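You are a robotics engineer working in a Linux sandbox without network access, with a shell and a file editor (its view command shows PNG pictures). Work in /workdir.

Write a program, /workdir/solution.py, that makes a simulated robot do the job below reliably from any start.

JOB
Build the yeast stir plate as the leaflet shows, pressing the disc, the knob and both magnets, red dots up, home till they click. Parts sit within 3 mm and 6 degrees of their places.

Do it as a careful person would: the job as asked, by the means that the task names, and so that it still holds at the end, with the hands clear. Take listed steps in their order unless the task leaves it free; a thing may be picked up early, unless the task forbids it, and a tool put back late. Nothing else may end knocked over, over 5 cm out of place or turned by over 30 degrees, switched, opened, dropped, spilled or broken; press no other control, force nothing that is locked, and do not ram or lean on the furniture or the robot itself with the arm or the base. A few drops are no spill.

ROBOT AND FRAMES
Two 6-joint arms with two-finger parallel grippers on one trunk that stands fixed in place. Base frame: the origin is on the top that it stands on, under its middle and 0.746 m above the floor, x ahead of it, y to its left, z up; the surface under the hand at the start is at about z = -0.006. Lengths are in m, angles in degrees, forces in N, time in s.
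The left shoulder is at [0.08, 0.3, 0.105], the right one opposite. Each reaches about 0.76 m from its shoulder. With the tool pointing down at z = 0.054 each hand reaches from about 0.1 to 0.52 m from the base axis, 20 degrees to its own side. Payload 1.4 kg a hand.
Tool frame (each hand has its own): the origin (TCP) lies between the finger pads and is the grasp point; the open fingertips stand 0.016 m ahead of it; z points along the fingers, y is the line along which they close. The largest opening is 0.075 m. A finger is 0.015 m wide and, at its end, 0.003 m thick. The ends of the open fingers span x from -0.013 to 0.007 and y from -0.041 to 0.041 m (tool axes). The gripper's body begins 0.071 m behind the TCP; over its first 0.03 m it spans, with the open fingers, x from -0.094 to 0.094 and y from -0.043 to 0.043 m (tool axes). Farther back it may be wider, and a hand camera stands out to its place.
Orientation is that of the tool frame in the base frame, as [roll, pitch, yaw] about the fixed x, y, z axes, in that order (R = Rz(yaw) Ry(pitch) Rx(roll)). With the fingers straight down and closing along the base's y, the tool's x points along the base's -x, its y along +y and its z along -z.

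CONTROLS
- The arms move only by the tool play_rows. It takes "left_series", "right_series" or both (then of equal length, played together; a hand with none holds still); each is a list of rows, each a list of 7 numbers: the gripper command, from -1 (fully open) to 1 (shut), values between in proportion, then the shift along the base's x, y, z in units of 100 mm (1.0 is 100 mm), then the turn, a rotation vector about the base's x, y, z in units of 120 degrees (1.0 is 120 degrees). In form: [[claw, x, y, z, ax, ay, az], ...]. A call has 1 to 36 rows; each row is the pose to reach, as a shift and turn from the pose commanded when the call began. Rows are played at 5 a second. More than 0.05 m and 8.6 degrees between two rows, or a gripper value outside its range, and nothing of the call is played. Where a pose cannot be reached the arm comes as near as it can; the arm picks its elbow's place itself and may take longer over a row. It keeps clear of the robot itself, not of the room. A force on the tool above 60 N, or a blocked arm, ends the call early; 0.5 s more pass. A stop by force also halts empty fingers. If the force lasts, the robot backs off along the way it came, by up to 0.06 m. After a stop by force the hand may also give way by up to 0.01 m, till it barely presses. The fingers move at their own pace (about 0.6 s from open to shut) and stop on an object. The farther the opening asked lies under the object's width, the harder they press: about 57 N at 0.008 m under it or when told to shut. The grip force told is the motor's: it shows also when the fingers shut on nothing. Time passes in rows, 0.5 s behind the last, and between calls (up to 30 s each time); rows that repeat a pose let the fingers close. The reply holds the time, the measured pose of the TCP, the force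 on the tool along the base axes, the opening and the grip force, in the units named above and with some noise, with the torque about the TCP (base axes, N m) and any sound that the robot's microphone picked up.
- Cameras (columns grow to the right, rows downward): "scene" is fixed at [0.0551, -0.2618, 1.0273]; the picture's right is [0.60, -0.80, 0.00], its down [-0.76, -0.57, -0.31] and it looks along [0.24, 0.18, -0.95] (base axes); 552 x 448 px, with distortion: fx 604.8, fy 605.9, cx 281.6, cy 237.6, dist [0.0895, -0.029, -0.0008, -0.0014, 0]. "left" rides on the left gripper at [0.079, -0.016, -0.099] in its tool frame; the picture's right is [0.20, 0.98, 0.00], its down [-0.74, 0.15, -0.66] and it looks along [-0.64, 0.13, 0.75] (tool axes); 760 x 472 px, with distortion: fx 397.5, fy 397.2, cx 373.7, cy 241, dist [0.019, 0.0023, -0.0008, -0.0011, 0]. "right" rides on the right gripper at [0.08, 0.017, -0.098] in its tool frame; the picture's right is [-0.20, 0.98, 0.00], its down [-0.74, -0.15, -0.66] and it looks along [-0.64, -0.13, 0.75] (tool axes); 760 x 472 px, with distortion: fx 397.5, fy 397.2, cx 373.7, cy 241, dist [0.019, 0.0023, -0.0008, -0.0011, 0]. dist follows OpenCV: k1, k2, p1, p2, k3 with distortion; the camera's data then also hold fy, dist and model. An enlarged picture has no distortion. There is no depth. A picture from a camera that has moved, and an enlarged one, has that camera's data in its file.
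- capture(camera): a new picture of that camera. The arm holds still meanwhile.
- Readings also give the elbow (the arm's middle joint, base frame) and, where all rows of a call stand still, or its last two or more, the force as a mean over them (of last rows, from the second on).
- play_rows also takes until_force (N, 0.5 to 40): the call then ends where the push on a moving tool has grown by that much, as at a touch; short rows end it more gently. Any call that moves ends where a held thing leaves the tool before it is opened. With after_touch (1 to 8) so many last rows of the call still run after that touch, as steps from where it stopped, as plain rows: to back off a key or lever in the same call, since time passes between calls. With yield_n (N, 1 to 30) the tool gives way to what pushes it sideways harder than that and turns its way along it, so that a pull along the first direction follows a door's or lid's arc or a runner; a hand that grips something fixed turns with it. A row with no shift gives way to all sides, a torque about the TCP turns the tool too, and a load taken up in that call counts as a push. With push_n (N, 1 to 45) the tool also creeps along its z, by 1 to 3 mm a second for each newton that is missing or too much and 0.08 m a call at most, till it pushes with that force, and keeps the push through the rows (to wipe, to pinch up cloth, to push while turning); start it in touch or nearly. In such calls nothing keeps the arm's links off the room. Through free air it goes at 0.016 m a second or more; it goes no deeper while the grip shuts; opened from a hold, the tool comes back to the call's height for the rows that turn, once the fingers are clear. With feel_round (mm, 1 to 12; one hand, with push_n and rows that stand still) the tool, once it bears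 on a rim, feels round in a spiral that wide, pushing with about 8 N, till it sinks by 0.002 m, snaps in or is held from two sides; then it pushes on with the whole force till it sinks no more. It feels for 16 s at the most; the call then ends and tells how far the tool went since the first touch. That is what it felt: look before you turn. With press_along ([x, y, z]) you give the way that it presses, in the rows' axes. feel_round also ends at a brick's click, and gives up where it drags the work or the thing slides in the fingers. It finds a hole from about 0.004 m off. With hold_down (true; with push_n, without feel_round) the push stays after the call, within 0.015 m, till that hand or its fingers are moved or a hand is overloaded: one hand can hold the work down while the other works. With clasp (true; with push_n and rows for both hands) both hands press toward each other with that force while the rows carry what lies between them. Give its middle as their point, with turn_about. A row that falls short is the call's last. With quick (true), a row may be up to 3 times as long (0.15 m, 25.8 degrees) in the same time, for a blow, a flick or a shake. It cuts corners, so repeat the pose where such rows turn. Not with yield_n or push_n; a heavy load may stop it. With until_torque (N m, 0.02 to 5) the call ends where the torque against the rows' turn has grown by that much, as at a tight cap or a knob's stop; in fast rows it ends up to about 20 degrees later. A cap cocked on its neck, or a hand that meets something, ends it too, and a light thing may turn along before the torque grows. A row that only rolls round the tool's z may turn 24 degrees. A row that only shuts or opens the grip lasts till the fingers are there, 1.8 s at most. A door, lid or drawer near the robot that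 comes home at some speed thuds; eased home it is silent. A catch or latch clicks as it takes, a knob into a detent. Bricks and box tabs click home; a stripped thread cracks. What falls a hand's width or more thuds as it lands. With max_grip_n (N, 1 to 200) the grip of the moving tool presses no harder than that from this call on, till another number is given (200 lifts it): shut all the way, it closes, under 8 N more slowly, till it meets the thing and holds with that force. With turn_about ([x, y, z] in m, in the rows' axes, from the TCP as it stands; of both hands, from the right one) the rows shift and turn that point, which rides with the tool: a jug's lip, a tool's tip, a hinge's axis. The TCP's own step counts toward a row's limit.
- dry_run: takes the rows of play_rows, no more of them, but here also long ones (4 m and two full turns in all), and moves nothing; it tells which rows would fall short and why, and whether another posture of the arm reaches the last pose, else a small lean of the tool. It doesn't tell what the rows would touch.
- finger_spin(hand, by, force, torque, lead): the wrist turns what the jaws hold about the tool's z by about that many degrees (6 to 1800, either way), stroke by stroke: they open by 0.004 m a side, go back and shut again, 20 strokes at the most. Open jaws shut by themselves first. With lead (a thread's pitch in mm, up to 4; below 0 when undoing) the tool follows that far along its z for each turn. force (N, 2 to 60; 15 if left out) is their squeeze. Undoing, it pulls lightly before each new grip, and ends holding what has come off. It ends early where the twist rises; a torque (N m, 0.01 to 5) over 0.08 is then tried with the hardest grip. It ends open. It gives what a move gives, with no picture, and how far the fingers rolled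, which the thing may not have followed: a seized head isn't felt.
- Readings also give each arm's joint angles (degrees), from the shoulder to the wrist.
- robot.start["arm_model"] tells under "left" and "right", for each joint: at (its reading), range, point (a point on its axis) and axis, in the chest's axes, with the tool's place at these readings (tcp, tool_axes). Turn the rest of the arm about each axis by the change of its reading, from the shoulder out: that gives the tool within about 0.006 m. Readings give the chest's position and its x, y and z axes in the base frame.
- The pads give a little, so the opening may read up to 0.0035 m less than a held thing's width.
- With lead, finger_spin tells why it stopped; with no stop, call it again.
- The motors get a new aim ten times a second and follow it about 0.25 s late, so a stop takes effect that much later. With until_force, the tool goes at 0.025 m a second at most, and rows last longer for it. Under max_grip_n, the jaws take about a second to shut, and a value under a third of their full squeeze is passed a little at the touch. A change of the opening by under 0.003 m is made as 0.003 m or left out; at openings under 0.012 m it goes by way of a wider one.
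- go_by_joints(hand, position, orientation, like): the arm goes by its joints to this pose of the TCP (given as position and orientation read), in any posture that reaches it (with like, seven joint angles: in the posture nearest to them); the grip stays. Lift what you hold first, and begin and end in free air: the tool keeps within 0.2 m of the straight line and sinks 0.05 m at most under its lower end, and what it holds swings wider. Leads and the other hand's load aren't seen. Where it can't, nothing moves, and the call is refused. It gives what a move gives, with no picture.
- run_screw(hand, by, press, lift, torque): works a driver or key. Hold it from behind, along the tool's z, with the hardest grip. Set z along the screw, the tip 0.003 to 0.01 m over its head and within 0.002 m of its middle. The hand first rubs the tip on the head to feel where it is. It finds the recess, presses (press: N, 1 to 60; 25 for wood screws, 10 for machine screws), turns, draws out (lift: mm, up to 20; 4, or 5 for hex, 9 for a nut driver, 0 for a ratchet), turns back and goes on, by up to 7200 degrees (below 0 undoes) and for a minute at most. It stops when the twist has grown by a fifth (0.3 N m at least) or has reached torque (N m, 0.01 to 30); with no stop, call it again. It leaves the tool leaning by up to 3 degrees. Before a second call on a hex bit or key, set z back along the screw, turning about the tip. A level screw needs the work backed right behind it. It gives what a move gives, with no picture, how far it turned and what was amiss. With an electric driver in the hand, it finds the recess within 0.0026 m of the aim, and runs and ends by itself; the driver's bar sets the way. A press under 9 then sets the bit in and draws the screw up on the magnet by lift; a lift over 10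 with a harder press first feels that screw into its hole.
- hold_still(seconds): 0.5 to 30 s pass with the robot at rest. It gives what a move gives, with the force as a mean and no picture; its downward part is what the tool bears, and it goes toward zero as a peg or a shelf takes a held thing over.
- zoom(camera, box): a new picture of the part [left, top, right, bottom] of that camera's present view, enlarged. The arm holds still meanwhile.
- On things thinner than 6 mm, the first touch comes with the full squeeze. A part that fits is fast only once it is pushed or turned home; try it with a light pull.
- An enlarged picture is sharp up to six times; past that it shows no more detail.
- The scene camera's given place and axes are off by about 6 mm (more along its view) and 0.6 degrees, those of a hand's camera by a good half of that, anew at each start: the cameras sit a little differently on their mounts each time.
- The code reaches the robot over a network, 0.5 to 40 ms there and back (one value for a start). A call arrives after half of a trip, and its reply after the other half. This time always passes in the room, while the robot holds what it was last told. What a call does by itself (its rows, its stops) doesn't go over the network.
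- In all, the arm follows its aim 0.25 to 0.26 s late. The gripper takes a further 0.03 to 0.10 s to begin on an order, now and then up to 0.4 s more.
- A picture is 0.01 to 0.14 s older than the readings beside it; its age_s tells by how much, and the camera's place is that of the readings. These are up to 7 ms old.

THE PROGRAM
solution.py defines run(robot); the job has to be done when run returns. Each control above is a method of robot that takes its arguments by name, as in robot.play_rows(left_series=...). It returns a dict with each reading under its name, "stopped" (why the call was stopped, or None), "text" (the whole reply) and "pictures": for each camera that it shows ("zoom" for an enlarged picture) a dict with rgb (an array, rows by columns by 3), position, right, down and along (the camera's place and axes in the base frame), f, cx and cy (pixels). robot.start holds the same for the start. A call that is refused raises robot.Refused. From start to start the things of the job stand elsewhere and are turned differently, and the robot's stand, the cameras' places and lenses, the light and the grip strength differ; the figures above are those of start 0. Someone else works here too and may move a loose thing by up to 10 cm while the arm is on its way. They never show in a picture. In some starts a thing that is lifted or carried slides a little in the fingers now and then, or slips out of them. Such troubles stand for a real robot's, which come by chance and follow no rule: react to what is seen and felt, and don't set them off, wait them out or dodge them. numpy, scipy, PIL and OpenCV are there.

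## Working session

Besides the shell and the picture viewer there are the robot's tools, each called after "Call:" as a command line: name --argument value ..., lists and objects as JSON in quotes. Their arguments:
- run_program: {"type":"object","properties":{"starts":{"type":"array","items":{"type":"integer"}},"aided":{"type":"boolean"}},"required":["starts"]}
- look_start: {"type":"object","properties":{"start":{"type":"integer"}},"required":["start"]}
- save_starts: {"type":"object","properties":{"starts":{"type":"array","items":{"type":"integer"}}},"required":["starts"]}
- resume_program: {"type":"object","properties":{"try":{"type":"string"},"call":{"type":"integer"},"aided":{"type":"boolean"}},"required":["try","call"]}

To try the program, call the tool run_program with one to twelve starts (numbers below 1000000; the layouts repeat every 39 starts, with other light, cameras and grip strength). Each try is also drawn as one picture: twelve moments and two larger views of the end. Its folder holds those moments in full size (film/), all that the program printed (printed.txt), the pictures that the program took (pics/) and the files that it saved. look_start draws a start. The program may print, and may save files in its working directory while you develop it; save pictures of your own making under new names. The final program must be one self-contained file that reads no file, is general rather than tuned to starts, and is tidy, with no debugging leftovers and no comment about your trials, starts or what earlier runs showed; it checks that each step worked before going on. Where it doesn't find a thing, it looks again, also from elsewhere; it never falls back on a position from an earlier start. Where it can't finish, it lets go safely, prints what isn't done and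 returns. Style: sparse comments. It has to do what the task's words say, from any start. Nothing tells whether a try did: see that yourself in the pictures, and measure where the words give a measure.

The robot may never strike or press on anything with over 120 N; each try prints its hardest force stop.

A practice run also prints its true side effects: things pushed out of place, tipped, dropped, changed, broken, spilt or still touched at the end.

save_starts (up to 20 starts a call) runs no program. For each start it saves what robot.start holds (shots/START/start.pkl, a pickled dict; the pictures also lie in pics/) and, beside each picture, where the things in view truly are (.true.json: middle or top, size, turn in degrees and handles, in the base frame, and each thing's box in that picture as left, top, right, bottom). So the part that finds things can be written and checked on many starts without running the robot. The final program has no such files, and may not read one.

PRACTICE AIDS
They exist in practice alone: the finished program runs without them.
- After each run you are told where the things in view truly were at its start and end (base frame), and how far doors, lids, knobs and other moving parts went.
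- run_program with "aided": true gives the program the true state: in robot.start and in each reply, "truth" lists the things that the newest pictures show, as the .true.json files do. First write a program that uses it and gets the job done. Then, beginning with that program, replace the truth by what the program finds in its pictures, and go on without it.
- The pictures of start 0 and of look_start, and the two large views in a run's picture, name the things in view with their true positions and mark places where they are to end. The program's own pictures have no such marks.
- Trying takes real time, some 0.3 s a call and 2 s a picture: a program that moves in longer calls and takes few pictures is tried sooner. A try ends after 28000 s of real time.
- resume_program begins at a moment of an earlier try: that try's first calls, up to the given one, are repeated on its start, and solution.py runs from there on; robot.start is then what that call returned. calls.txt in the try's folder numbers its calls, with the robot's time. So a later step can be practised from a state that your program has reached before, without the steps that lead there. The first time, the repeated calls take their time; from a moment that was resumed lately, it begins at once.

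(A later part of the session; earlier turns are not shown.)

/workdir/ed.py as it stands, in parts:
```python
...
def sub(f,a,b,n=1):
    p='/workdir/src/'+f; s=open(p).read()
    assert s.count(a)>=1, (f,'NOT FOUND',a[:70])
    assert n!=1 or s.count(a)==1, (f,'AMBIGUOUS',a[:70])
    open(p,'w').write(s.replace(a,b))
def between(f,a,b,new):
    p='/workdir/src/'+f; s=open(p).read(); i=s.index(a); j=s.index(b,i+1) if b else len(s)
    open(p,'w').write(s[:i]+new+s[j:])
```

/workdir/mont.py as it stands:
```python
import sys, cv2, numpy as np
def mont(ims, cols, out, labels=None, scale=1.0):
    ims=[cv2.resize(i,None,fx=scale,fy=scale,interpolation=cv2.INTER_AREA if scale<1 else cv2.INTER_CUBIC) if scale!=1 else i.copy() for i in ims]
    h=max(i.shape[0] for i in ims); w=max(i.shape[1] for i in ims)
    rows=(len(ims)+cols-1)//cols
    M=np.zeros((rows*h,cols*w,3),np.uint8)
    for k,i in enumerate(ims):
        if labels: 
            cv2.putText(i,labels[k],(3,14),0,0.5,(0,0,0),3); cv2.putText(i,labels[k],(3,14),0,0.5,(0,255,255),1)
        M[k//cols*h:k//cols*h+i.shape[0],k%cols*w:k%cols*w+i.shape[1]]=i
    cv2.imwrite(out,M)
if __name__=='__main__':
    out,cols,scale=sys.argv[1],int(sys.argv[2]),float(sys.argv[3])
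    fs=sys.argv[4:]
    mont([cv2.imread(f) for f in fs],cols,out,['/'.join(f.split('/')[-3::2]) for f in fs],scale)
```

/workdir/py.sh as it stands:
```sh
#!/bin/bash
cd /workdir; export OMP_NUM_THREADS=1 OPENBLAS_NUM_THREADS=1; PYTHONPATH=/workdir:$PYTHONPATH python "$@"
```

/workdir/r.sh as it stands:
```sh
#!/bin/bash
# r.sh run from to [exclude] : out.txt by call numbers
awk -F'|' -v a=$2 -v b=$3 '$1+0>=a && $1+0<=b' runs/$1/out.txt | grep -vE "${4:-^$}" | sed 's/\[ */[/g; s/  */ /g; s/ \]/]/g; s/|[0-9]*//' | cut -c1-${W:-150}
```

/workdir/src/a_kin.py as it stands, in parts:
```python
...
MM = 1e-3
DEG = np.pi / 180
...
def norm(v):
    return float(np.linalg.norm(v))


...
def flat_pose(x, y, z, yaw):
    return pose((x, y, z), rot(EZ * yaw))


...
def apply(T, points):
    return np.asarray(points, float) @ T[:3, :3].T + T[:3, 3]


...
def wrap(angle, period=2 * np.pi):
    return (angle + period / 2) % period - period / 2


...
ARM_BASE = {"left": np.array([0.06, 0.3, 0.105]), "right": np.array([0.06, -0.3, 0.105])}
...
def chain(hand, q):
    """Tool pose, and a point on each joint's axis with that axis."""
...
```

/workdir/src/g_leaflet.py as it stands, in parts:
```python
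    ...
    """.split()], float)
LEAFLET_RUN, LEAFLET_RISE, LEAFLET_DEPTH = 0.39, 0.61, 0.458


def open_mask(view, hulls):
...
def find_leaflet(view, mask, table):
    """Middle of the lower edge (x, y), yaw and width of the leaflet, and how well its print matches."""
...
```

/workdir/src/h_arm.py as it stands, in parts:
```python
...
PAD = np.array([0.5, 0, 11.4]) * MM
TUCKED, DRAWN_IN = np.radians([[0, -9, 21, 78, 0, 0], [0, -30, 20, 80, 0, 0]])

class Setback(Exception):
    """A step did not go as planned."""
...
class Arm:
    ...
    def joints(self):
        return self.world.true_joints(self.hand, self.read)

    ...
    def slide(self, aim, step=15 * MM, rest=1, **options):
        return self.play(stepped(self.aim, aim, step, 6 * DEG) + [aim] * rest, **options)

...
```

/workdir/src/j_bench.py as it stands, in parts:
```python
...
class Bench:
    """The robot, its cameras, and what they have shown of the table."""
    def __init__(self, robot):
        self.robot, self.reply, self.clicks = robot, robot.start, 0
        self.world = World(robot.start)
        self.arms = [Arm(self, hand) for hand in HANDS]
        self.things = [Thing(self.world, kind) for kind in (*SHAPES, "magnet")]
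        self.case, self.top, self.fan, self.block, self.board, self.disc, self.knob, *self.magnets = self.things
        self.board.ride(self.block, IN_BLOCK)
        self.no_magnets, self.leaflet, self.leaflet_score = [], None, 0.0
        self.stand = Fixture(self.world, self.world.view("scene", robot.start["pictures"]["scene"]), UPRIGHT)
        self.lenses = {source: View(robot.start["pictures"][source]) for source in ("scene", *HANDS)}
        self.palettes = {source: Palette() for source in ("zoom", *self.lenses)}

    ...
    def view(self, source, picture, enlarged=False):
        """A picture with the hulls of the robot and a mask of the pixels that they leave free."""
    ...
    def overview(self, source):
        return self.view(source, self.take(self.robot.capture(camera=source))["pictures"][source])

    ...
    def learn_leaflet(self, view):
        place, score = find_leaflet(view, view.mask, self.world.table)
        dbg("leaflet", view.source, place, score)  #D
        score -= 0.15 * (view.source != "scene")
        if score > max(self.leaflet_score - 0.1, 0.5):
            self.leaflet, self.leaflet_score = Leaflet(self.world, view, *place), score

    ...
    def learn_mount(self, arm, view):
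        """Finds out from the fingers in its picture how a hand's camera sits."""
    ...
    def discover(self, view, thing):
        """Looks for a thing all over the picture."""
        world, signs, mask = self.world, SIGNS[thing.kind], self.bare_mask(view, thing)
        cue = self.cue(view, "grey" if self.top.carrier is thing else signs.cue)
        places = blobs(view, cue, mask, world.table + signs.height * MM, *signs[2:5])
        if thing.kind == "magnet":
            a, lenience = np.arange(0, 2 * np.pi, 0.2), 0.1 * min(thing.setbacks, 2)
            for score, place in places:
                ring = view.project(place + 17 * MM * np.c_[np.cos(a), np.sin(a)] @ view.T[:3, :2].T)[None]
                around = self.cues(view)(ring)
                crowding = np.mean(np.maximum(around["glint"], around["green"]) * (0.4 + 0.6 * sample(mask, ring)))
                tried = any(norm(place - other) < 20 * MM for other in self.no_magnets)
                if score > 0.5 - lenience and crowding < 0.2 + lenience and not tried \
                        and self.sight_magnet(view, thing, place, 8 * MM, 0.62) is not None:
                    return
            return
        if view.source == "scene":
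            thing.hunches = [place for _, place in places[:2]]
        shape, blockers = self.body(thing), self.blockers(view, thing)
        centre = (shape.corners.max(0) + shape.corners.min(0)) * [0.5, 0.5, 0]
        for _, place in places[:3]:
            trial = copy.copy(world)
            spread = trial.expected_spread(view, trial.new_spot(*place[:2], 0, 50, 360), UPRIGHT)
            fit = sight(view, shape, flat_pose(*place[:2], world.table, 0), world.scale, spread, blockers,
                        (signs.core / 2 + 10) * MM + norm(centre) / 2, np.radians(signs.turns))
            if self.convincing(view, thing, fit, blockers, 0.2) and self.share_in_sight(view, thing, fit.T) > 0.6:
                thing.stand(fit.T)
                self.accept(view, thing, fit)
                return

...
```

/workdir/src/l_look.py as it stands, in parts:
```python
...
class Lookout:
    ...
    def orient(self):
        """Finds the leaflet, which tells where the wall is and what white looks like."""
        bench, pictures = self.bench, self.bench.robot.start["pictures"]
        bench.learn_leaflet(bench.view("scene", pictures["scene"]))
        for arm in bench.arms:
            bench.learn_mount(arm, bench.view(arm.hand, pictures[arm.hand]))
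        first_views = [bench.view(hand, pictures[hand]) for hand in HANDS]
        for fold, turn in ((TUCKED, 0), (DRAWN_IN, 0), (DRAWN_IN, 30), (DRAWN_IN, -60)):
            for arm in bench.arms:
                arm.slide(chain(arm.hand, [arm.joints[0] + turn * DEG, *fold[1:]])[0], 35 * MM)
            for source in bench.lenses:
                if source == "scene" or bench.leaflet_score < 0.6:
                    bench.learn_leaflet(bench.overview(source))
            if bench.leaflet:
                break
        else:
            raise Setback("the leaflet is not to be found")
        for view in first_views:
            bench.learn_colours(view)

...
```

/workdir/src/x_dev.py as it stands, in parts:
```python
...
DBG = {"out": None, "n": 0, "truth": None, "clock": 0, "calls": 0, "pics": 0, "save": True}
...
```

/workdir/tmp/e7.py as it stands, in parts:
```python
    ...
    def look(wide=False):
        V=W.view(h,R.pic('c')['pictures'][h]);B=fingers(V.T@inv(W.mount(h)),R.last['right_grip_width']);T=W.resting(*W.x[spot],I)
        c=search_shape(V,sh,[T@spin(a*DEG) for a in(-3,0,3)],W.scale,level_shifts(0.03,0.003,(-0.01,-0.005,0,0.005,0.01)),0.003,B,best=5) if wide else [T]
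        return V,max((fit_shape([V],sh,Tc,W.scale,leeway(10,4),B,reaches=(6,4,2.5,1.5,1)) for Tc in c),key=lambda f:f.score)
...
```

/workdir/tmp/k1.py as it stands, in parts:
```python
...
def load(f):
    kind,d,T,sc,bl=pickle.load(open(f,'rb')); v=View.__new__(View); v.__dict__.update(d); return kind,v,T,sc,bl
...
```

Call:
run_program --starts '[25,62,45,47,61,18,161,23]' --aided true

```text
start 25: the program ran to its end; ended at 24 s after 32 calls; force stops 0; side effects: none; picture: runs/048_start25/film.png
truly, at the start (base frame, m): stir plate case middle [0.383, -0.315, 0.023], turned -176.0 degrees; speed board middle [0.415, -0.052, 0.022], turned -52.0 degrees; fan middle [0.291, -0.171, 0.009], turned 133.0 degrees; stir plate top middle [0.532, -0.496, 0.007], turned -146.0 degrees; magnet disc middle [0.263, 0.092, 0.003], turned -132.0 degrees; magnet middle [0.407, -0.144, 0.003], turned -117.0 degrees; magnet middle [0.39, 0.024, 0.003], turned -83.0 degrees; speed knob middle [0.581, -0.332, 0.007], turned 115.0 degrees; slotted block middle [0.415, -0.052, 0.005], turned -52.0 degrees; leaflet middle [0.612, 0.017, 0.125], turned -47.0 degrees
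truly, at the end (base frame, m): stir plate case middle [0.383, -0.315, 0.023], turned -176.0 degrees; speed board middle [0.415, -0.052, 0.022], turned -52.0 degrees; fan middle [0.291, -0.171, 0.009], turned 133.0 degrees; stir plate top middle [0.532, -0.496, 0.007], turned -146.0 degrees; magnet disc middle [0.263, 0.092, 0.003], turned -132.0 degrees; magnet middle [0.407, -0.144, 0.003], turned -117.0 degrees; magnet middle [0.39, 0.024, 0.003], turned -83.0 degrees; speed knob middle [0.581, -0.332, 0.007], turned 115.0 degrees; dried wort tub middle [0.257, 0.537, 0.067], turned -50.0 degrees; slotted block middle [0.415, -0.052, 0.005], turned -52.0 degrees

start 62: the program ran to its end; ended at 24 s after 32 calls; force stops 0; side effects: none; picture: runs/048_start62/film.png
truly, at the start (base frame, m): stir plate case middle [0.33, -0.169, 0.025], turned -96.0 degrees; speed board middle [0.396, 0.017, 0.024], turned -82.0 degrees; fan middle [0.462, 0.218, 0.011], turned 37.0 degrees; stir plate top middle [0.377, -0.525, 0.009], turned 96.0 degrees; magnet disc middle [0.318, 0.062, 0.005], turned -113.0 degrees; magnet middle [0.376, 0.198, 0.005], turned 115.0 degrees; magnet middle [0.394, 0.119, 0.005], turned -20.0 degrees; speed knob middle [0.245, -0.308, 0.009], turned -15.0 degrees; leaflet middle [0.584, -0.216, 0.127], turned -116.0 degrees; slotted block middle [0.396, 0.017, 0.007], turned -82.0 degrees; dried wort tub middle [0.817, 0.418, 0.07], turned -104.0 degrees
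truly, at the end (base frame, m): stir plate case middle [0.33, -0.169, 0.025], turned -96.0 degrees; fan middle [0.462, 0.218, 0.011], turned 37.0 degrees; stir plate top middle [0.377, -0.525, 0.009], turned 96.0 degrees; magnet disc middle [0.318, 0.062, 0.005], turned -113.0 degrees; magnet middle [0.376, 0.198, 0.005], turned 115.0 degrees; speed knob middle [0.245, -0.308, 0.009], turned -15.0 degrees; leaflet middle [0.584, -0.216, 0.127], turned -116.0 degrees

start 45: the program ran to its end; ended at 23 s after 32 calls; force stops 0; side effects: none; picture: runs/048_start45/film.png
truly, at the start (base frame, m): stir plate case middle [0.452, -0.162, 0.014], turned 152.0 degrees; speed board middle [0.374, 0.064, 0.014], turned -43.0 degrees; fan middle [0.173, 0.022, 0.002], turned -131.0 degrees; stir plate top middle [0.59, 0.017, 0.0], turned 98.0 degrees; magnet disc middle [0.287, -0.029, -0.004], turned 35.0 degrees; magnet middle [0.243, 0.12, -0.004], turned 143.0 degrees; magnet middle [0.314, -0.094, -0.004], turned 87.0 degrees; speed knob middle [0.784, -0.123, 0.0], turned -27.0 degrees; leaflet middle [0.51, 0.273, 0.118], turned -22.0 degrees; slotted block middle [0.374, 0.064, -0.002], turned -43.0 degrees
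truly, at the end (base frame, m): stir plate case middle [0.452, -0.162, 0.014], turned 152.0 degrees; speed board middle [0.374, 0.064, 0.014], turned -43.0 degrees; fan middle [0.173, 0.022, 0.002], turned -131.0 degrees; stir plate top middle [0.59, 0.017, 0.0], turned 98.0 degrees; magnet disc middle [0.287, -0.029, -0.004], turned 35.0 degrees; magnet middle [0.243, 0.12, -0.004], turned 143.0 degrees; magnet middle [0.314, -0.094, -0.004], turned 87.0 degrees; speed knob middle [0.784, -0.123, 0.0], turned -27.0 degrees; leaflet middle [0.51, 0.273, 0.118], turned -22.0 degrees; slotted block middle [0.374, 0.064, -0.002], turned -43.0 degrees

start 47: the program ran to its end; ended at 22 s after 32 calls; force stops 0; side effects: none; picture: runs/048_start47/film.png
truly, at the start (base frame, m): stir plate case middle [0.441, 0.363, 0.022], turned 45.0 degrees; speed board middle [0.606, 0.175, 0.021], turned -164.0 degrees; fan middle [0.624, 0.427, 0.008], turned -103.0 degrees; stir plate top middle [0.223, 0.167, 0.006], turned 166.0 degrees; magnet disc middle [0.437, 0.106, 0.002], turned -130.0 degrees; magnet middle [0.574, 0.231, 0.002], turned 53.0 degrees; magnet middle [0.526, 0.191, 0.002], turned -139.0 degrees; speed knob middle [0.392, 0.182, 0.006], turned -151.0 degrees; slotted block middle [0.606, 0.175, 0.004], turned -164.0 degrees; leaflet middle [0.559, -0.108, 0.128], turned -143.0 degrees
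truly, at the end (base frame, m): stir plate case middle [0.441, 0.363, 0.022], turned 45.0 degrees; speed board middle [0.606, 0.175, 0.021], turned -164.0 degrees; fan middle [0.624, 0.427, 0.008], turned -103.0 degrees; stir plate top middle [0.223, 0.167, 0.006], turned 166.0 degrees; magnet disc middle [0.437, 0.106, 0.002], turned -130.0 degrees; magnet middle [0.574, 0.231, 0.002], turned 53.0 degrees; magnet middle [0.526, 0.191, 0.002], turned -139.0 degrees; speed knob middle [0.392, 0.182, 0.006], turned -151.0 degrees; leaflet middle [0.559, -0.108, 0.128], turned -143.0 degrees

start 61: the program ran to its end; ended at 24 s after 32 calls; force stops 0; side effects: none; picture: runs/048_start61/film.png
truly, at the start (base frame, m): stir plate case middle [0.321, -0.171, 0.021], turned -52.0 degrees; speed board middle [0.194, -0.013, 0.02], turned -52.0 degrees; fan middle [0.29, 0.176, 0.006], turned -154.0 degrees; stir plate top middle [0.425, -0.405, 0.005], turned -178.0 degrees; magnet disc middle [0.298, 0.024, 0.0], turned 106.0 degrees; magnet middle [0.16, -0.183, 0.0], turned -85.0 degrees; magnet middle [0.191, -0.098, 0.0], turned 15.0 degrees; speed knob middle [0.194, -0.288, 0.004], turned -179.0 degrees; leaflet middle [0.567, -0.008, 0.122], turned -37.0 degrees; slotted block middle [0.194, -0.013, 0.002], turned -52.0 degrees
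truly, at the end (base frame, m): stir plate case middle [0.321, -0.171, 0.021], turned -52.0 degrees; speed board middle [0.194, -0.013, 0.02], turned -52.0 degrees; fan middle [0.29, 0.176, 0.006], turned -154.0 degrees; stir plate top middle [0.425, -0.405, 0.005], turned -178.0 degrees; magnet disc middle [0.298, 0.024, 0.0], turned 106.0 degrees; magnet middle [0.16, -0.183, 0.0], turned -85.0 degrees; magnet middle [0.191, -0.098, 0.0], turned 15.0 degrees; speed knob middle [0.194, -0.288, 0.004], turned -179.0 degrees; dried wort tub middle [0.234, 0.615, 0.072], turned -55.0 degrees; slotted block middle [0.194, -0.013, 0.002], turned -52.0 degrees

start 18: the program ran to its end; ended at 24 s after 32 calls; force stops 0; side effects: none; picture: runs/048_start18/film.png
truly, at the start (base frame, m): stir plate case middle [0.489, 0.08, 0.02], turned 10.0 degrees; speed board middle [0.342, 0.041, 0.019], turned -16.0 degrees; fan middle [0.31, -0.095, 0.006], turned -117.0 degrees; stir plate top middle [0.68, -0.094, 0.004], turned 77.0 degrees; magnet disc middle [0.225, 0.118, 0.0], turned -31.0 degrees; magnet middle [0.471, -0.059, 0.0], turned 7.0 degrees; magnet middle [0.215, -0.12, 0.0], turned 106.0 degrees; speed knob middle [0.727, 0.043, 0.003], turned -145.0 degrees; slotted block middle [0.342, 0.041, 0.002], turned -16.0 degrees; leaflet middle [0.576, 0.346, 0.117], turned 1.0 degrees
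truly, at the end (base frame, m): stir plate case middle [0.489, 0.08, 0.02], turned 10.0 degrees; speed board middle [0.342, 0.041, 0.019], turned -16.0 degrees; fan middle [0.31, -0.095, 0.006], turned -117.0 degrees; stir plate top middle [0.68, -0.094, 0.004], turned 77.0 degrees; magnet disc middle [0.225, 0.118, 0.0], turned -31.0 degrees; magnet middle [0.471, -0.059, 0.0], turned 7.0 degrees; magnet middle [0.215, -0.12, 0.0], turned 106.0 degrees; speed knob middle [0.727, 0.043, 0.003], turned -145.0 degrees; slotted block middle [0.342, 0.041, 0.002], turned -16.0 degrees; leaflet middle [0.576, 0.346, 0.117], turned 1.0 degrees

start 161: the program ran to its end; ended at 24 s after 32 calls; force stops 0; side effects: none; picture: runs/048_start161/film.png
truly, at the start (base frame, m): stir plate case middle [0.28, -0.171, 0.022], turned 71.0 degrees; speed board middle [0.422, -0.084, 0.021], turned -84.0 degrees; fan middle [0.371, 0.203, 0.01], turned 97.0 degrees; stir plate top middle [0.312, -0.447, 0.008], turned -92.0 degrees; magnet disc middle [0.248, 0.108, 0.004], turned -104.0 degrees; magnet middle [0.169, 0.044, 0.004], turned 148.0 degrees; speed knob middle [0.426, -0.453, 0.007], turned -99.0 degrees; slotted block middle [0.422, -0.084, 0.006], turned -84.0 degrees; leaflet middle [0.611, -0.081, 0.137], turned -98.0 degrees; dried wort tub middle [0.717, 0.506, 0.07], turned -92.0 degrees
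truly, at the end (base frame, m): stir plate case middle [0.28, -0.171, 0.022], turned 71.0 degrees; speed board middle [0.422, -0.084, 0.021], turned -84.0 degrees; fan middle [0.371, 0.203, 0.01], turned 97.0 degrees; stir plate top middle [0.312, -0.447, 0.008], turned -92.0 degrees; magnet disc middle [0.248, 0.108, 0.004], turned -104.0 degrees; magnet middle [0.169, 0.044, 0.004], turned 148.0 degrees; speed knob middle [0.426, -0.453, 0.007], turned -99.0 degrees; slotted block middle [0.422, -0.084, 0.006], turned -84.0 degrees

start 23: the program ran to its end; ended at 24 s after 32 calls; force stops 0; side effects: none; picture: runs/048_start23/film.png
truly, at the start (base frame, m): stir plate case middle [0.33, -0.169, 0.025], turned -96.0 degrees; speed board middle [0.396, 0.017, 0.024], turned -82.0 degrees; fan middle [0.462, 0.218, 0.011], turned 37.0 degrees; stir plate top middle [0.377, -0.525, 0.009], turned 96.0 degrees; magnet disc middle [0.318, 0.062, 0.005], turned -113.0 degrees; magnet middle [0.376, 0.198, 0.005], turned 115.0 degrees; magnet middle [0.394, 0.119, 0.005], turned -20.0 degrees; speed knob middle [0.245, -0.308, 0.009], turned -15.0 degrees; leaflet middle [0.584, -0.216, 0.127], turned -116.0 degrees; slotted block middle [0.396, 0.017, 0.007], turned -82.0 degrees; dried wort tub middle [0.817, 0.418, 0.07], turned -104.0 degrees
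truly, at the end (base frame, m): stir plate case middle [0.33, -0.169, 0.025], turned -96.0 degrees; speed board middle [0.396, 0.017, 0.024], turned -82.0 degrees; fan middle [0.462, 0.218, 0.011], turned 37.0 degrees; stir plate top middle [0.377, -0.525, 0.009], turned 96.0 degrees; magnet disc middle [0.318, 0.062, 0.005], turned -113.0 degrees; magnet middle [0.376, 0.198, 0.005], turned 115.0 degrees; magnet middle [0.394, 0.119, 0.005], turned -20.0 degrees; speed knob middle [0.245, -0.308, 0.009], turned -15.0 degrees; leaflet middle [0.584, -0.216, 0.127], turned -116.0 degrees; slotted block middle [0.396, 0.017, 0.007], turned -82.0 degrees
```

```bash
cd /workdir && cat > tmp/lf2.py <<'EOF'
from dev import *
import multiprocessing as mp
DBG['out']=open('/dev/null','w')
class R:
    def __init__(s,st): s.start=st
def one(d):
    st,log=pickle.load(open(d+'/look.pkl','rb'))
    b=Bench(R(st)); t=[x for x in st['truth'] if x['name']=='leaflet'][0]; out=d.split('_')[-1]
    for arm in b.arms: b.learn_mount(arm,b.view(arm.hand,st['pictures'][arm.hand]))
    rows={}
    for name,src,pic,reply in log:
        b.reply=reply; v=b.view(src,pic)
        p,sc=find_leaflet(v,v.mask,b.world.table)
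        c=apply(flat_pose(p[0],p[1],0,p[2]),[0,0.08,0])
        e=norm(c[:2]-t['centre'][:2])/MM; dy=wrap(p[2]/DEG-t['yaw'],360)
        rows.setdefault(src,[]).append(f"{name[0]} {sc:.2f}"+(f"({e:2.0f},{dy:2.0f})" if e<90 and abs(dy)<10 else " ---   "))
    return out+'\n'+'\n'.join(f"  {k[0]} "+' '.join(v) for k,v in rows.items())
with mp.Pool(2) as P:
    for o in P.imap(one,sorted(glob.glob('/workdir/runs/048_*'))): print(o)
EOF
time ./py.sh tmp/lf2.py; d=runs/048_start25/pics; python mont.py tmp/m.jpg 4 0.42 $(ls $d/*left.png | tail -n +3 | head -4) $(ls $d/*right.png | tail -n +3| head -4)
```

```text
start161
  s s 0.91(16,-0) A 0.92(17,-0) B 0.91(17,-0) C 0.91(16,-1) D 0.92(18,-1) E 0.91(17,-0) G 0.92(17,-0)
  l s 0.43 ---    A 0.50 ---    B 0.57 ---    C 0.58 ---    D 0.80(28, 1) E 0.80(74, 5) G 0.52 ---   
  r s 0.49(34,-4) A 0.38 ---    B 0.72(11,-5) C 0.72(11,-4) D 0.91(13,-4) E 0.88( 7,-3) G 0.54 ---   
start18
  s s 0.79(19,-0) A 0.93(21,-1) B 0.93(21,-1) C 0.93(21,-1) D 0.93(21,-1) E 0.93(21,-1) G 0.93(21,-1)
  l s 0.61 ---    A 0.48 ---    B 0.83(35, 0) C 0.85(23, 1) D 0.53 ---    E 0.83(25, 1) G 0.64 ---   
  r s 0.40 ---    A 0.47 ---    B 0.54 ---    C 0.54 ---    D 0.86(43,-3) E 0.58 ---    G 0.40 ---   
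start23
  s s 0.80( 9, 1) A 0.80( 9, 1) B 0.84(20, 0) C 0.87( 8, 1) D 0.84( 8, 1) E 0.87( 7, 0) G 0.84( 7, 1)
  l s 0.44 ---    A 0.49 ---    B 0.61 ---    C 0.51 ---    D 0.61 ---    E 0.79(73,-9) G 0.65 ---   
  r s 0.59( 6,-5) A 0.43 ---    B 0.71(19,-5) C 0.83( 8,-3) D 0.89(25,-4) E 0.91(30,-3) G 0.65(41,-8)
start25
  s s 0.94(41,-1) A 0.94(41,-1) B 0.93(39,-1) C 0.93(39,-1) D 0.94(39,-1) E 0.93(40,-1) G 0.93(40,-1)
  l s 0.48 ---    A 0.40 ---    B 0.84(20, 1) C 0.84(16, 1) D 0.90( 8, 2) E 0.87(15, 3) G 0.67 ---   
  r s 0.45 ---    A 0.47 ---    B 0.60 ---    C 0.64 ---    D 0.87(87,-6) E 0.84 ---    G 0.48 ---   
start45
  s s 0.61(15,-1) A 0.85(13,-1) B 0.86(13,-1) C 0.85(13,-1) D 0.85(11,-1) E 0.84(10,-1) G 0.86(14,-1)
  l s 0.52 ---    A 0.47 ---    B 0.57(19,-1) C 0.77(27, 0) D 0.66(31,-0) E 0.56(24, 1) G 0.58 ---   
  r s 0.49 ---    A 0.46 ---    B 0.55 ---    C 0.54 ---    D 0.50 ---    E 0.49 ---    G 0.55 ---   
start47
  s s 0.74(22,-1) A 0.93(19, 0) B 0.94(19, 0) C 0.94(19, 0) D 0.94(18, 0) E 0.93(19, 0) G 0.94(19, 0)
  l s 0.47 ---    A 0.42 ---    B 0.54(37, 1) C 0.70(14, 0) D 0.92(23, 1) E 0.90(34, 1) G 0.51 ---   
  r s 0.42 ---    A 0.43 ---    B 0.65 ---    C 0.86(27,-1) D 0.91(30,-0) E 0.86(44,-1) G 0.65 ---   
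start61
  s s 0.93(41,-0) A 0.92(36, 0) B 0.92(37, 0) C 0.92(37,-0) D 0.92(35, 0) E 0.92(36, 0) G 0.92(40,-0)
  l s 0.56 ---    A 0.42 ---    B 0.60 ---    C 0.67 ---    D 0.67 ---    E 0.62 ---    G 0.59 ---   
  r s 0.40 ---    A 0.45 ---    B 0.72(57,-4) C 0.85(64,-2) D 0.91(57,-3) E 0.88(53,-4) G 0.43 ---   
start62
  s s 0.74(11,-0) A 0.80(14, 2) B 0.80(11, 1) C 0.86(12, 0) D 0.84(10, 0) E 0.85(12, 0) G 0.75(19,-3)
  l s 0.36 ---    A 0.35 ---    B 0.57 ---    C 0.48 ---    D 0.58 ---    E 0.79(79,-6) G 0.44 ---   
  r s 0.55( 4,-5) A 0.43 ---    B 0.71(23,-5) C 0.85( 9,-3) D 0.85(23,-3) E 0.86(31,-3) G 0.61(39,-3)
real	2m30.543s
user	3m36.759s
sys	1m20.927s
```

View /workdir/tmp/m.jpg

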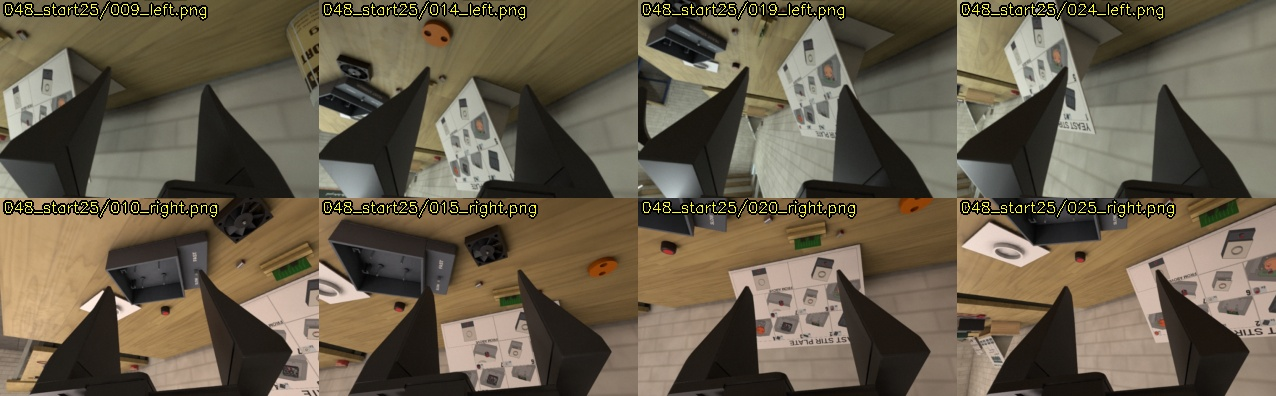

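```bash
cd /workdir && cat > tmp/e1.py <<'EOF'
from ed import *
sub('h_arm.py','''TUCKED, DRAWN_IN = np.radians([[0, -9, 21, 78, 0, 0], [0, -30, 20, 80, 0, 0]])''','''TUCKED, DRAWN_IN, PEEKING = np.radians([[0, -9, 21, 78, 0, 0], [0, -30, 20, 80, 0, 0], [0, -30, 20, 62, 0, 0]])''')
sub('g_leaflet.py','''0.39, 0.61, 0.458
''','''0.39, 0.61, 0.458
LEAFLET_LIKELY, LEAFLET_SURE = 0.55, 0.72
''')
sub('j_bench.py','''[], None, 0.0''','''[], None, LEAFLET_LIKELY''')
sub('j_bench.py','''        score -= 0.15 * (view.source != "scene")''','''        score -= 0.1 * (view.source != "scene")''')
sub('j_bench.py','''        if score > max(self.leaflet_score - 0.1, 0.5):''','''        if score > self.leaflet_score or score > max(self.leaflet_score - 0.1, LEAFLET_SURE):''')
between('l_look.py','''        for fold, turn in ((TUCKED, 0)''','''        for view in first_views:''','''        for fold, inward in ((TUCKED, 0), (DRAWN_IN, 30), (PEEKING, 5), (PEEKING, -25), (DRAWN_IN, -40)):
            for arm, side in zip(bench.arms, (-1, 1)):
                arm.slide(chain(arm.hand, [arm.joints[0] + side * inward * DEG, *fold[1:]])[0], 35 * MM)
            for source in bench.lenses:
                if source == "scene" or bench.leaflet_score < LEAFLET_SURE:
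                    bench.learn_leaflet(bench.overview(source))
            if bench.leaflet_score > LEAFLET_SURE:
                break
        if not bench.leaflet:
            raise Setback("the leaflet is not to be found")
''')
sub('j_bench.py','''                tried = any(norm(place - other) < 20 * MM for other in self.no_magnets)
                if score > 0.5 - lenience and crowding < 0.2 + lenience and not tried \\
''','''                tried = any(norm(place - other) < 20 * MM for other in self.no_magnets)
                in_reach = any(norm(place - base) < 0.72 for base in ARM_BASE.values())
                if score > 0.5 - lenience and crowding < 0.2 + lenience and in_reach and not tried \\
''')
EOF
./py.sh tmp/e1.py; sed -n 10,32p src/l_look.py; W=150 ./r.sh 046_start171 395 620 "low |register|arrived|feel|fit f... [^c]|state" | sed -n '/FIT top/,/SEATED top/p' | head -70
```

```text
    def orient(self):
        """Finds the leaflet, which tells where the wall is and what white looks like."""
        bench, pictures = self.bench, self.bench.robot.start["pictures"]
        bench.learn_leaflet(bench.view("scene", pictures["scene"]))
        for arm in bench.arms:
            bench.learn_mount(arm, bench.view(arm.hand, pictures[arm.hand]))
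        first_views = [bench.view(hand, pictures[hand]) for hand in HANDS]
        for fold, inward in ((TUCKED, 0), (DRAWN_IN, 30), (PEEKING, 5), (PEEKING, -25), (DRAWN_IN, -40)):
            for arm, side in zip(bench.arms, (-1, 1)):
                arm.slide(chain(arm.hand, [arm.joints[0] + side * inward * DEG, *fold[1:]])[0], 35 * MM)
            for source in bench.lenses:
                if source == "scene" or bench.leaflet_score < LEAFLET_SURE:
                    bench.learn_leaflet(bench.overview(source))
            if bench.leaflet_score > LEAFLET_SURE:
                break
        if not bench.leaflet:
            raise Setback("the leaflet is not to be found")
        for view in first_views:
            bench.learn_colours(view)

    def take_stock(self):
        bench = self.bench
433 FIT top right 0.437 -0.0
435 pick top [-0.94 -2. -0.92] [0. 0. -0.14]
438 pick top [-0.94 -1.16 -0.87] [0. 0. -0.26]
446 width 57.8 58.625 [-0.4 -0.66 -0.63]
447 held f148 top 0.87 n193 [0.88 -0.04 -0.44] [0.51 0.41 0.19]
451 held f149 top 0.68 n147 [-0.56 -0.07 -1.33] [-0.37 -1.03 0.81]
452 fit f150 case 0.81 n182 0.576
462 held f151 top 0.89 n196 [-0.17 0.05 -0.61] [0.1 -0.11 3.29]
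462 fit f152 case 0.40 n39 [-0.66 -0.97 0.17]
462 SETBACK the case is not clearly seen
474 fit f153 case 0.77 n850 1.0
474 FIT top right 0.332 -0.712
476 held f156 top 0.92 n203 [-0.03 0.11 0.17] [0.05 0.02 0.01]
477 fit f157 case 0.87 n189 0.888
484 held f158 top 0.90 n197 [0.21 -0.13 0.17] [-0.05 -0.04 0.25]
484 fit f159 case 0.46 n45 [-0.09 -1.05 0.36]
484 line [-0.1 -1.03 -9.68] [0.4 -0.15 -0.47]
494 held f160 top 0.90 n198 [-0.05 -0.12 -0.09] [-0.04 0.06 -0.19]
494 fit f161 case 0.46 n46 [0.39 -1. 0.12]
494 line [0.55 -0.91 -9.71] [0.05 0.14 0.17]
500 held f162 top 0.91 n199 [0.12 0.18 -0.05] [0.14 -0.07 0.09]
500 fit f163 case 0.44 n42 [-0.06 0.29 -0.02]
500 line [-0.27 -0.42 -9.68] [-0.16 0.1 -0.31]
507 lowered [-0.44 -0.05 8.3] [1.8 0.8 4.]
525 lowered [0.09 0.09 5.52] [-0.6 -0.9 8.3]
535 held f164 top 0.65 n143 [0.03 -0.2 0.58] [-0.28 -1.43 -0.2]
535 fit f165 case 0.40 n38 [-0.48 0.1 0.]
535 line [-0.35 0.99 -10.29] [1.2 1.17 0.18]
542 held f166 top 0.88 n191 [0.09 -0. 0.05] [-0.41 0.03 1.23]
542 fit f167 case 0.45 n45 [0.24 -0.03 0.09]
542 line [0.67 -0.02 -9.4] [0.28 -0.41 -1.34]
546 held f168 top 0.90 n194 [0. 0.06 0.07] [-0.1 0.01 -0.11]
546 fit f169 case 0.41 n41 [0.6 -0.65 0.12]
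546 line [-0.08 0.02 -10.3] [0.1 -0.17 -0.02]
554 lowered [-1.1 0.28 7.7] [2.7 0.9 4.9]
575 lowered [-0.4 0.09 5.02] [2.2 1. 7.9]
592 held f170 top 0.75 n152 [-0.16 -0.03 -0.02] [-0.01 -3.29 0.32]
592 fit f171 case 0.42 n40 [-0.46 1.63 0.1]
592 line [-0.71 -0.1 -10.] [1.65 2.77 -0.33]
603 held f172 top 0.90 n177 [0.04 -0.1 -0.17] [-0.02 -0.85 0.78]
603 fit f173 case 0.40 n39 [-1.06 -0.42 -0.27]
603 line [-0.05 0.45 -8.76] [0.62 0.61 -0.79]
614 lowered [0.75 1.36 2.25] [0.2 2.4 0.6]
615 press [0.65 1.24 2.03] [0.9 1.9 4.7] [0.63 -6.82 -6.23] [-1.95 -0.22 0.54]
616 press [1.15 1.35 1.94] [-0.3 2.6 6.4] [1.51 -8.37 -10.05] [-2.7 -0.65 0.54]
619 released 16.375 -0.6 [3.22 -1.45 -12.37]
```

```bash
cd /workdir && ls && cat build.sh && wc -l src/*.py && grep -n "def line_up" -A60 src/m_handle.py
```

```text
__pycache__
build.sh
dev.py
ds.py
ed.py
exp.sh
m.sh
mont.py
o.sh
pics
py.sh
r.sh
runs
s.sh
shots
solution.py
src
start0
t.sh
tmp
tr.py
#!/bin/bash
# build.sh dev|final
cd /workdir
if [ "$1" = final ]; then cat src/[a-w]_*.py | grep -v '#D$' > solution.py; else cat src/[a-w]_*.py src/x_dev.py > solution.py; fi
python -m py_compile solution.py && wc -l solution.py
   156 src/a_kin.py
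    43 src/b_cam.py
   285 src/c_shapes.py
   157 src/d_fit.py
   138 src/e_world.py
   116 src/f_room.py
    84 src/g_leaflet.py
   226 src/h_arm.py
   216 src/i_spot.py
   407 src/j_bench.py
   358 src/k_plan.py
   162 src/l_look.py
   251 src/m_handle.py
   159 src/n_job.py
    88 src/x_dev.py
  2846 total
121:    def line_up(self, arm, base, base_pose, seat, height):
122-        """Brings the held part that high over its seat on the base; returns the base's pose as seen from there."""
123-        bench, part = self.bench, arm.load
124-        for _ in range(4):
125-            arm.settle(shifted(base_pose @ seat @ inv(part.offset), height * EZ), 0.45 * MM)
126-            arm.check_load()
127-            view = bench.close_up(arm, np.vstack([part.corners(), part.corners(base_pose @ seat)]),
128-                                  (60 if part.kind == "top" else 20) * MM)
129-            self.watch_load(arm, view)
130-            blockers = bench.blockers(view, base)
131-            fit = fit_shape([view], bench.body(base), base_pose, self.world.scale,
132-                            leeway(np.array([1, 1, 0.5]), 0.3), blockers, (3, 1.5, 0.7))
133-            dbg_fit(bench, view, base, fit, blockers, gap(base_pose @ seat, fit.T @ seat)[0] / MM)  #D
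134-            if fit.score > 0.45:
135-                base_pose = fit.T
136-            elif not arm.misses:
137-                raise Setback(f"the {base.kind} is not clearly seen")
138-            shift, turn = gap(part.T, base_pose @ seat)
139-            dbg("  line", shift / MM, turn / DEG)  #D
140-            dbg_truth(bench, part.kind, False)  #D
141-            if norm(shift[:2]) < 0.7 * MM and norm(turn) < 1.2 * DEG:
142-                break
143-        return base_pose
144-
145-    def lower(self, arm, target, firmly=6 * MM, mouth=np.inf):
146-        """Lowers the tool till it bears on something, with most care above the mouth; returns the way left."""
147-        held_up, target = 0.0, pose(target[:3, 3], arm.T[:3, :3])
148-        while held_up < firmly * arm.stretch and arm.T[2, 3] > target[2, 3] - 3 * MM * arm.stretch:
149-            (shift, turn), before = gap(arm.T, target), arm.T[2, 3]
150-            step, gain = (1.2 * MM, 0.7) if -shift[2] > mouth else (2 * MM, 0.4 * (held_up < 3 * MM))
151-            arm.nudge(gain * shift * [1, 1, 0] - step * EZ, gain * turn)
152-            held_up = max(held_up + 0.9 * step - (before - arm.T[2, 3]), 0)
153-            dbg("    low", gap(target, arm.T)[0] / MM, held_up / MM, arm.force)  #D
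154-        dbg("  lowered", gap(target, arm.T)[0] / MM, arm.force)  #D
155-        return arm.T[2, 3] - target[2, 3]
156-
157-    def feel_round(self, arm, target, depth, lightly):
158-        """Rubs the part round, wider and then harder, till it sinks to that height over its seat."""
159-        centre, radius = arm.aim, 2 * MM
160-        for deeper in np.array([0, 0, 0, 0] if lightly else [0, 0, 0, 0, 0, 6, 6]) * MM:
161-            centre, visited = shifted(centre, -deeper * EZ), []
162-            for quarter in np.split(np.linspace(0, 2 * np.pi, 16), 4):
163-                arm.play([shifted(centre, radius * np.array([np.cos(a), np.sin(a), 0])) for a in quarter])
164-                visited.append(gap(target, arm.T)[0])
165-                dbg("    feel", visited[-1] / MM, arm.force)  #D
166-                if visited[-1][2] < depth:
167-                    arm.nudge(gap(arm.aim, centre)[0] / 2)
168-                    return True
169-            centre = shifted(centre, -np.mean(visited, axis=0) * [1, 1, 0])
170-            radius += 1.3 * MM * (np.ptp(visited, axis=0)[:2].max() < 4.5 * MM)
171-        return False
172-
173-    def press(self, arm, target, force, clicks):
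174-        """Presses straight down, with that force at the most, till there are more clicks."""
175-        start = arm.T
176-        for _ in range(round(force / 2)):
177-            drift = gap(start, arm.T)[0][:2]
178-            gave_way = arm.T[2, 3] < target[2, 3] - (3 + force / 4) * MM * arm.stretch or norm(drift) > 12 * MM
179-            if self.bench.clicks > clicks or arm.force[2] > force or gave_way:
180-                break
181-            if arm.bear_on(np.append(np.clip(0.2 * arm.force[:2] - 100 * drift, -1, 1), -2.5)):
```

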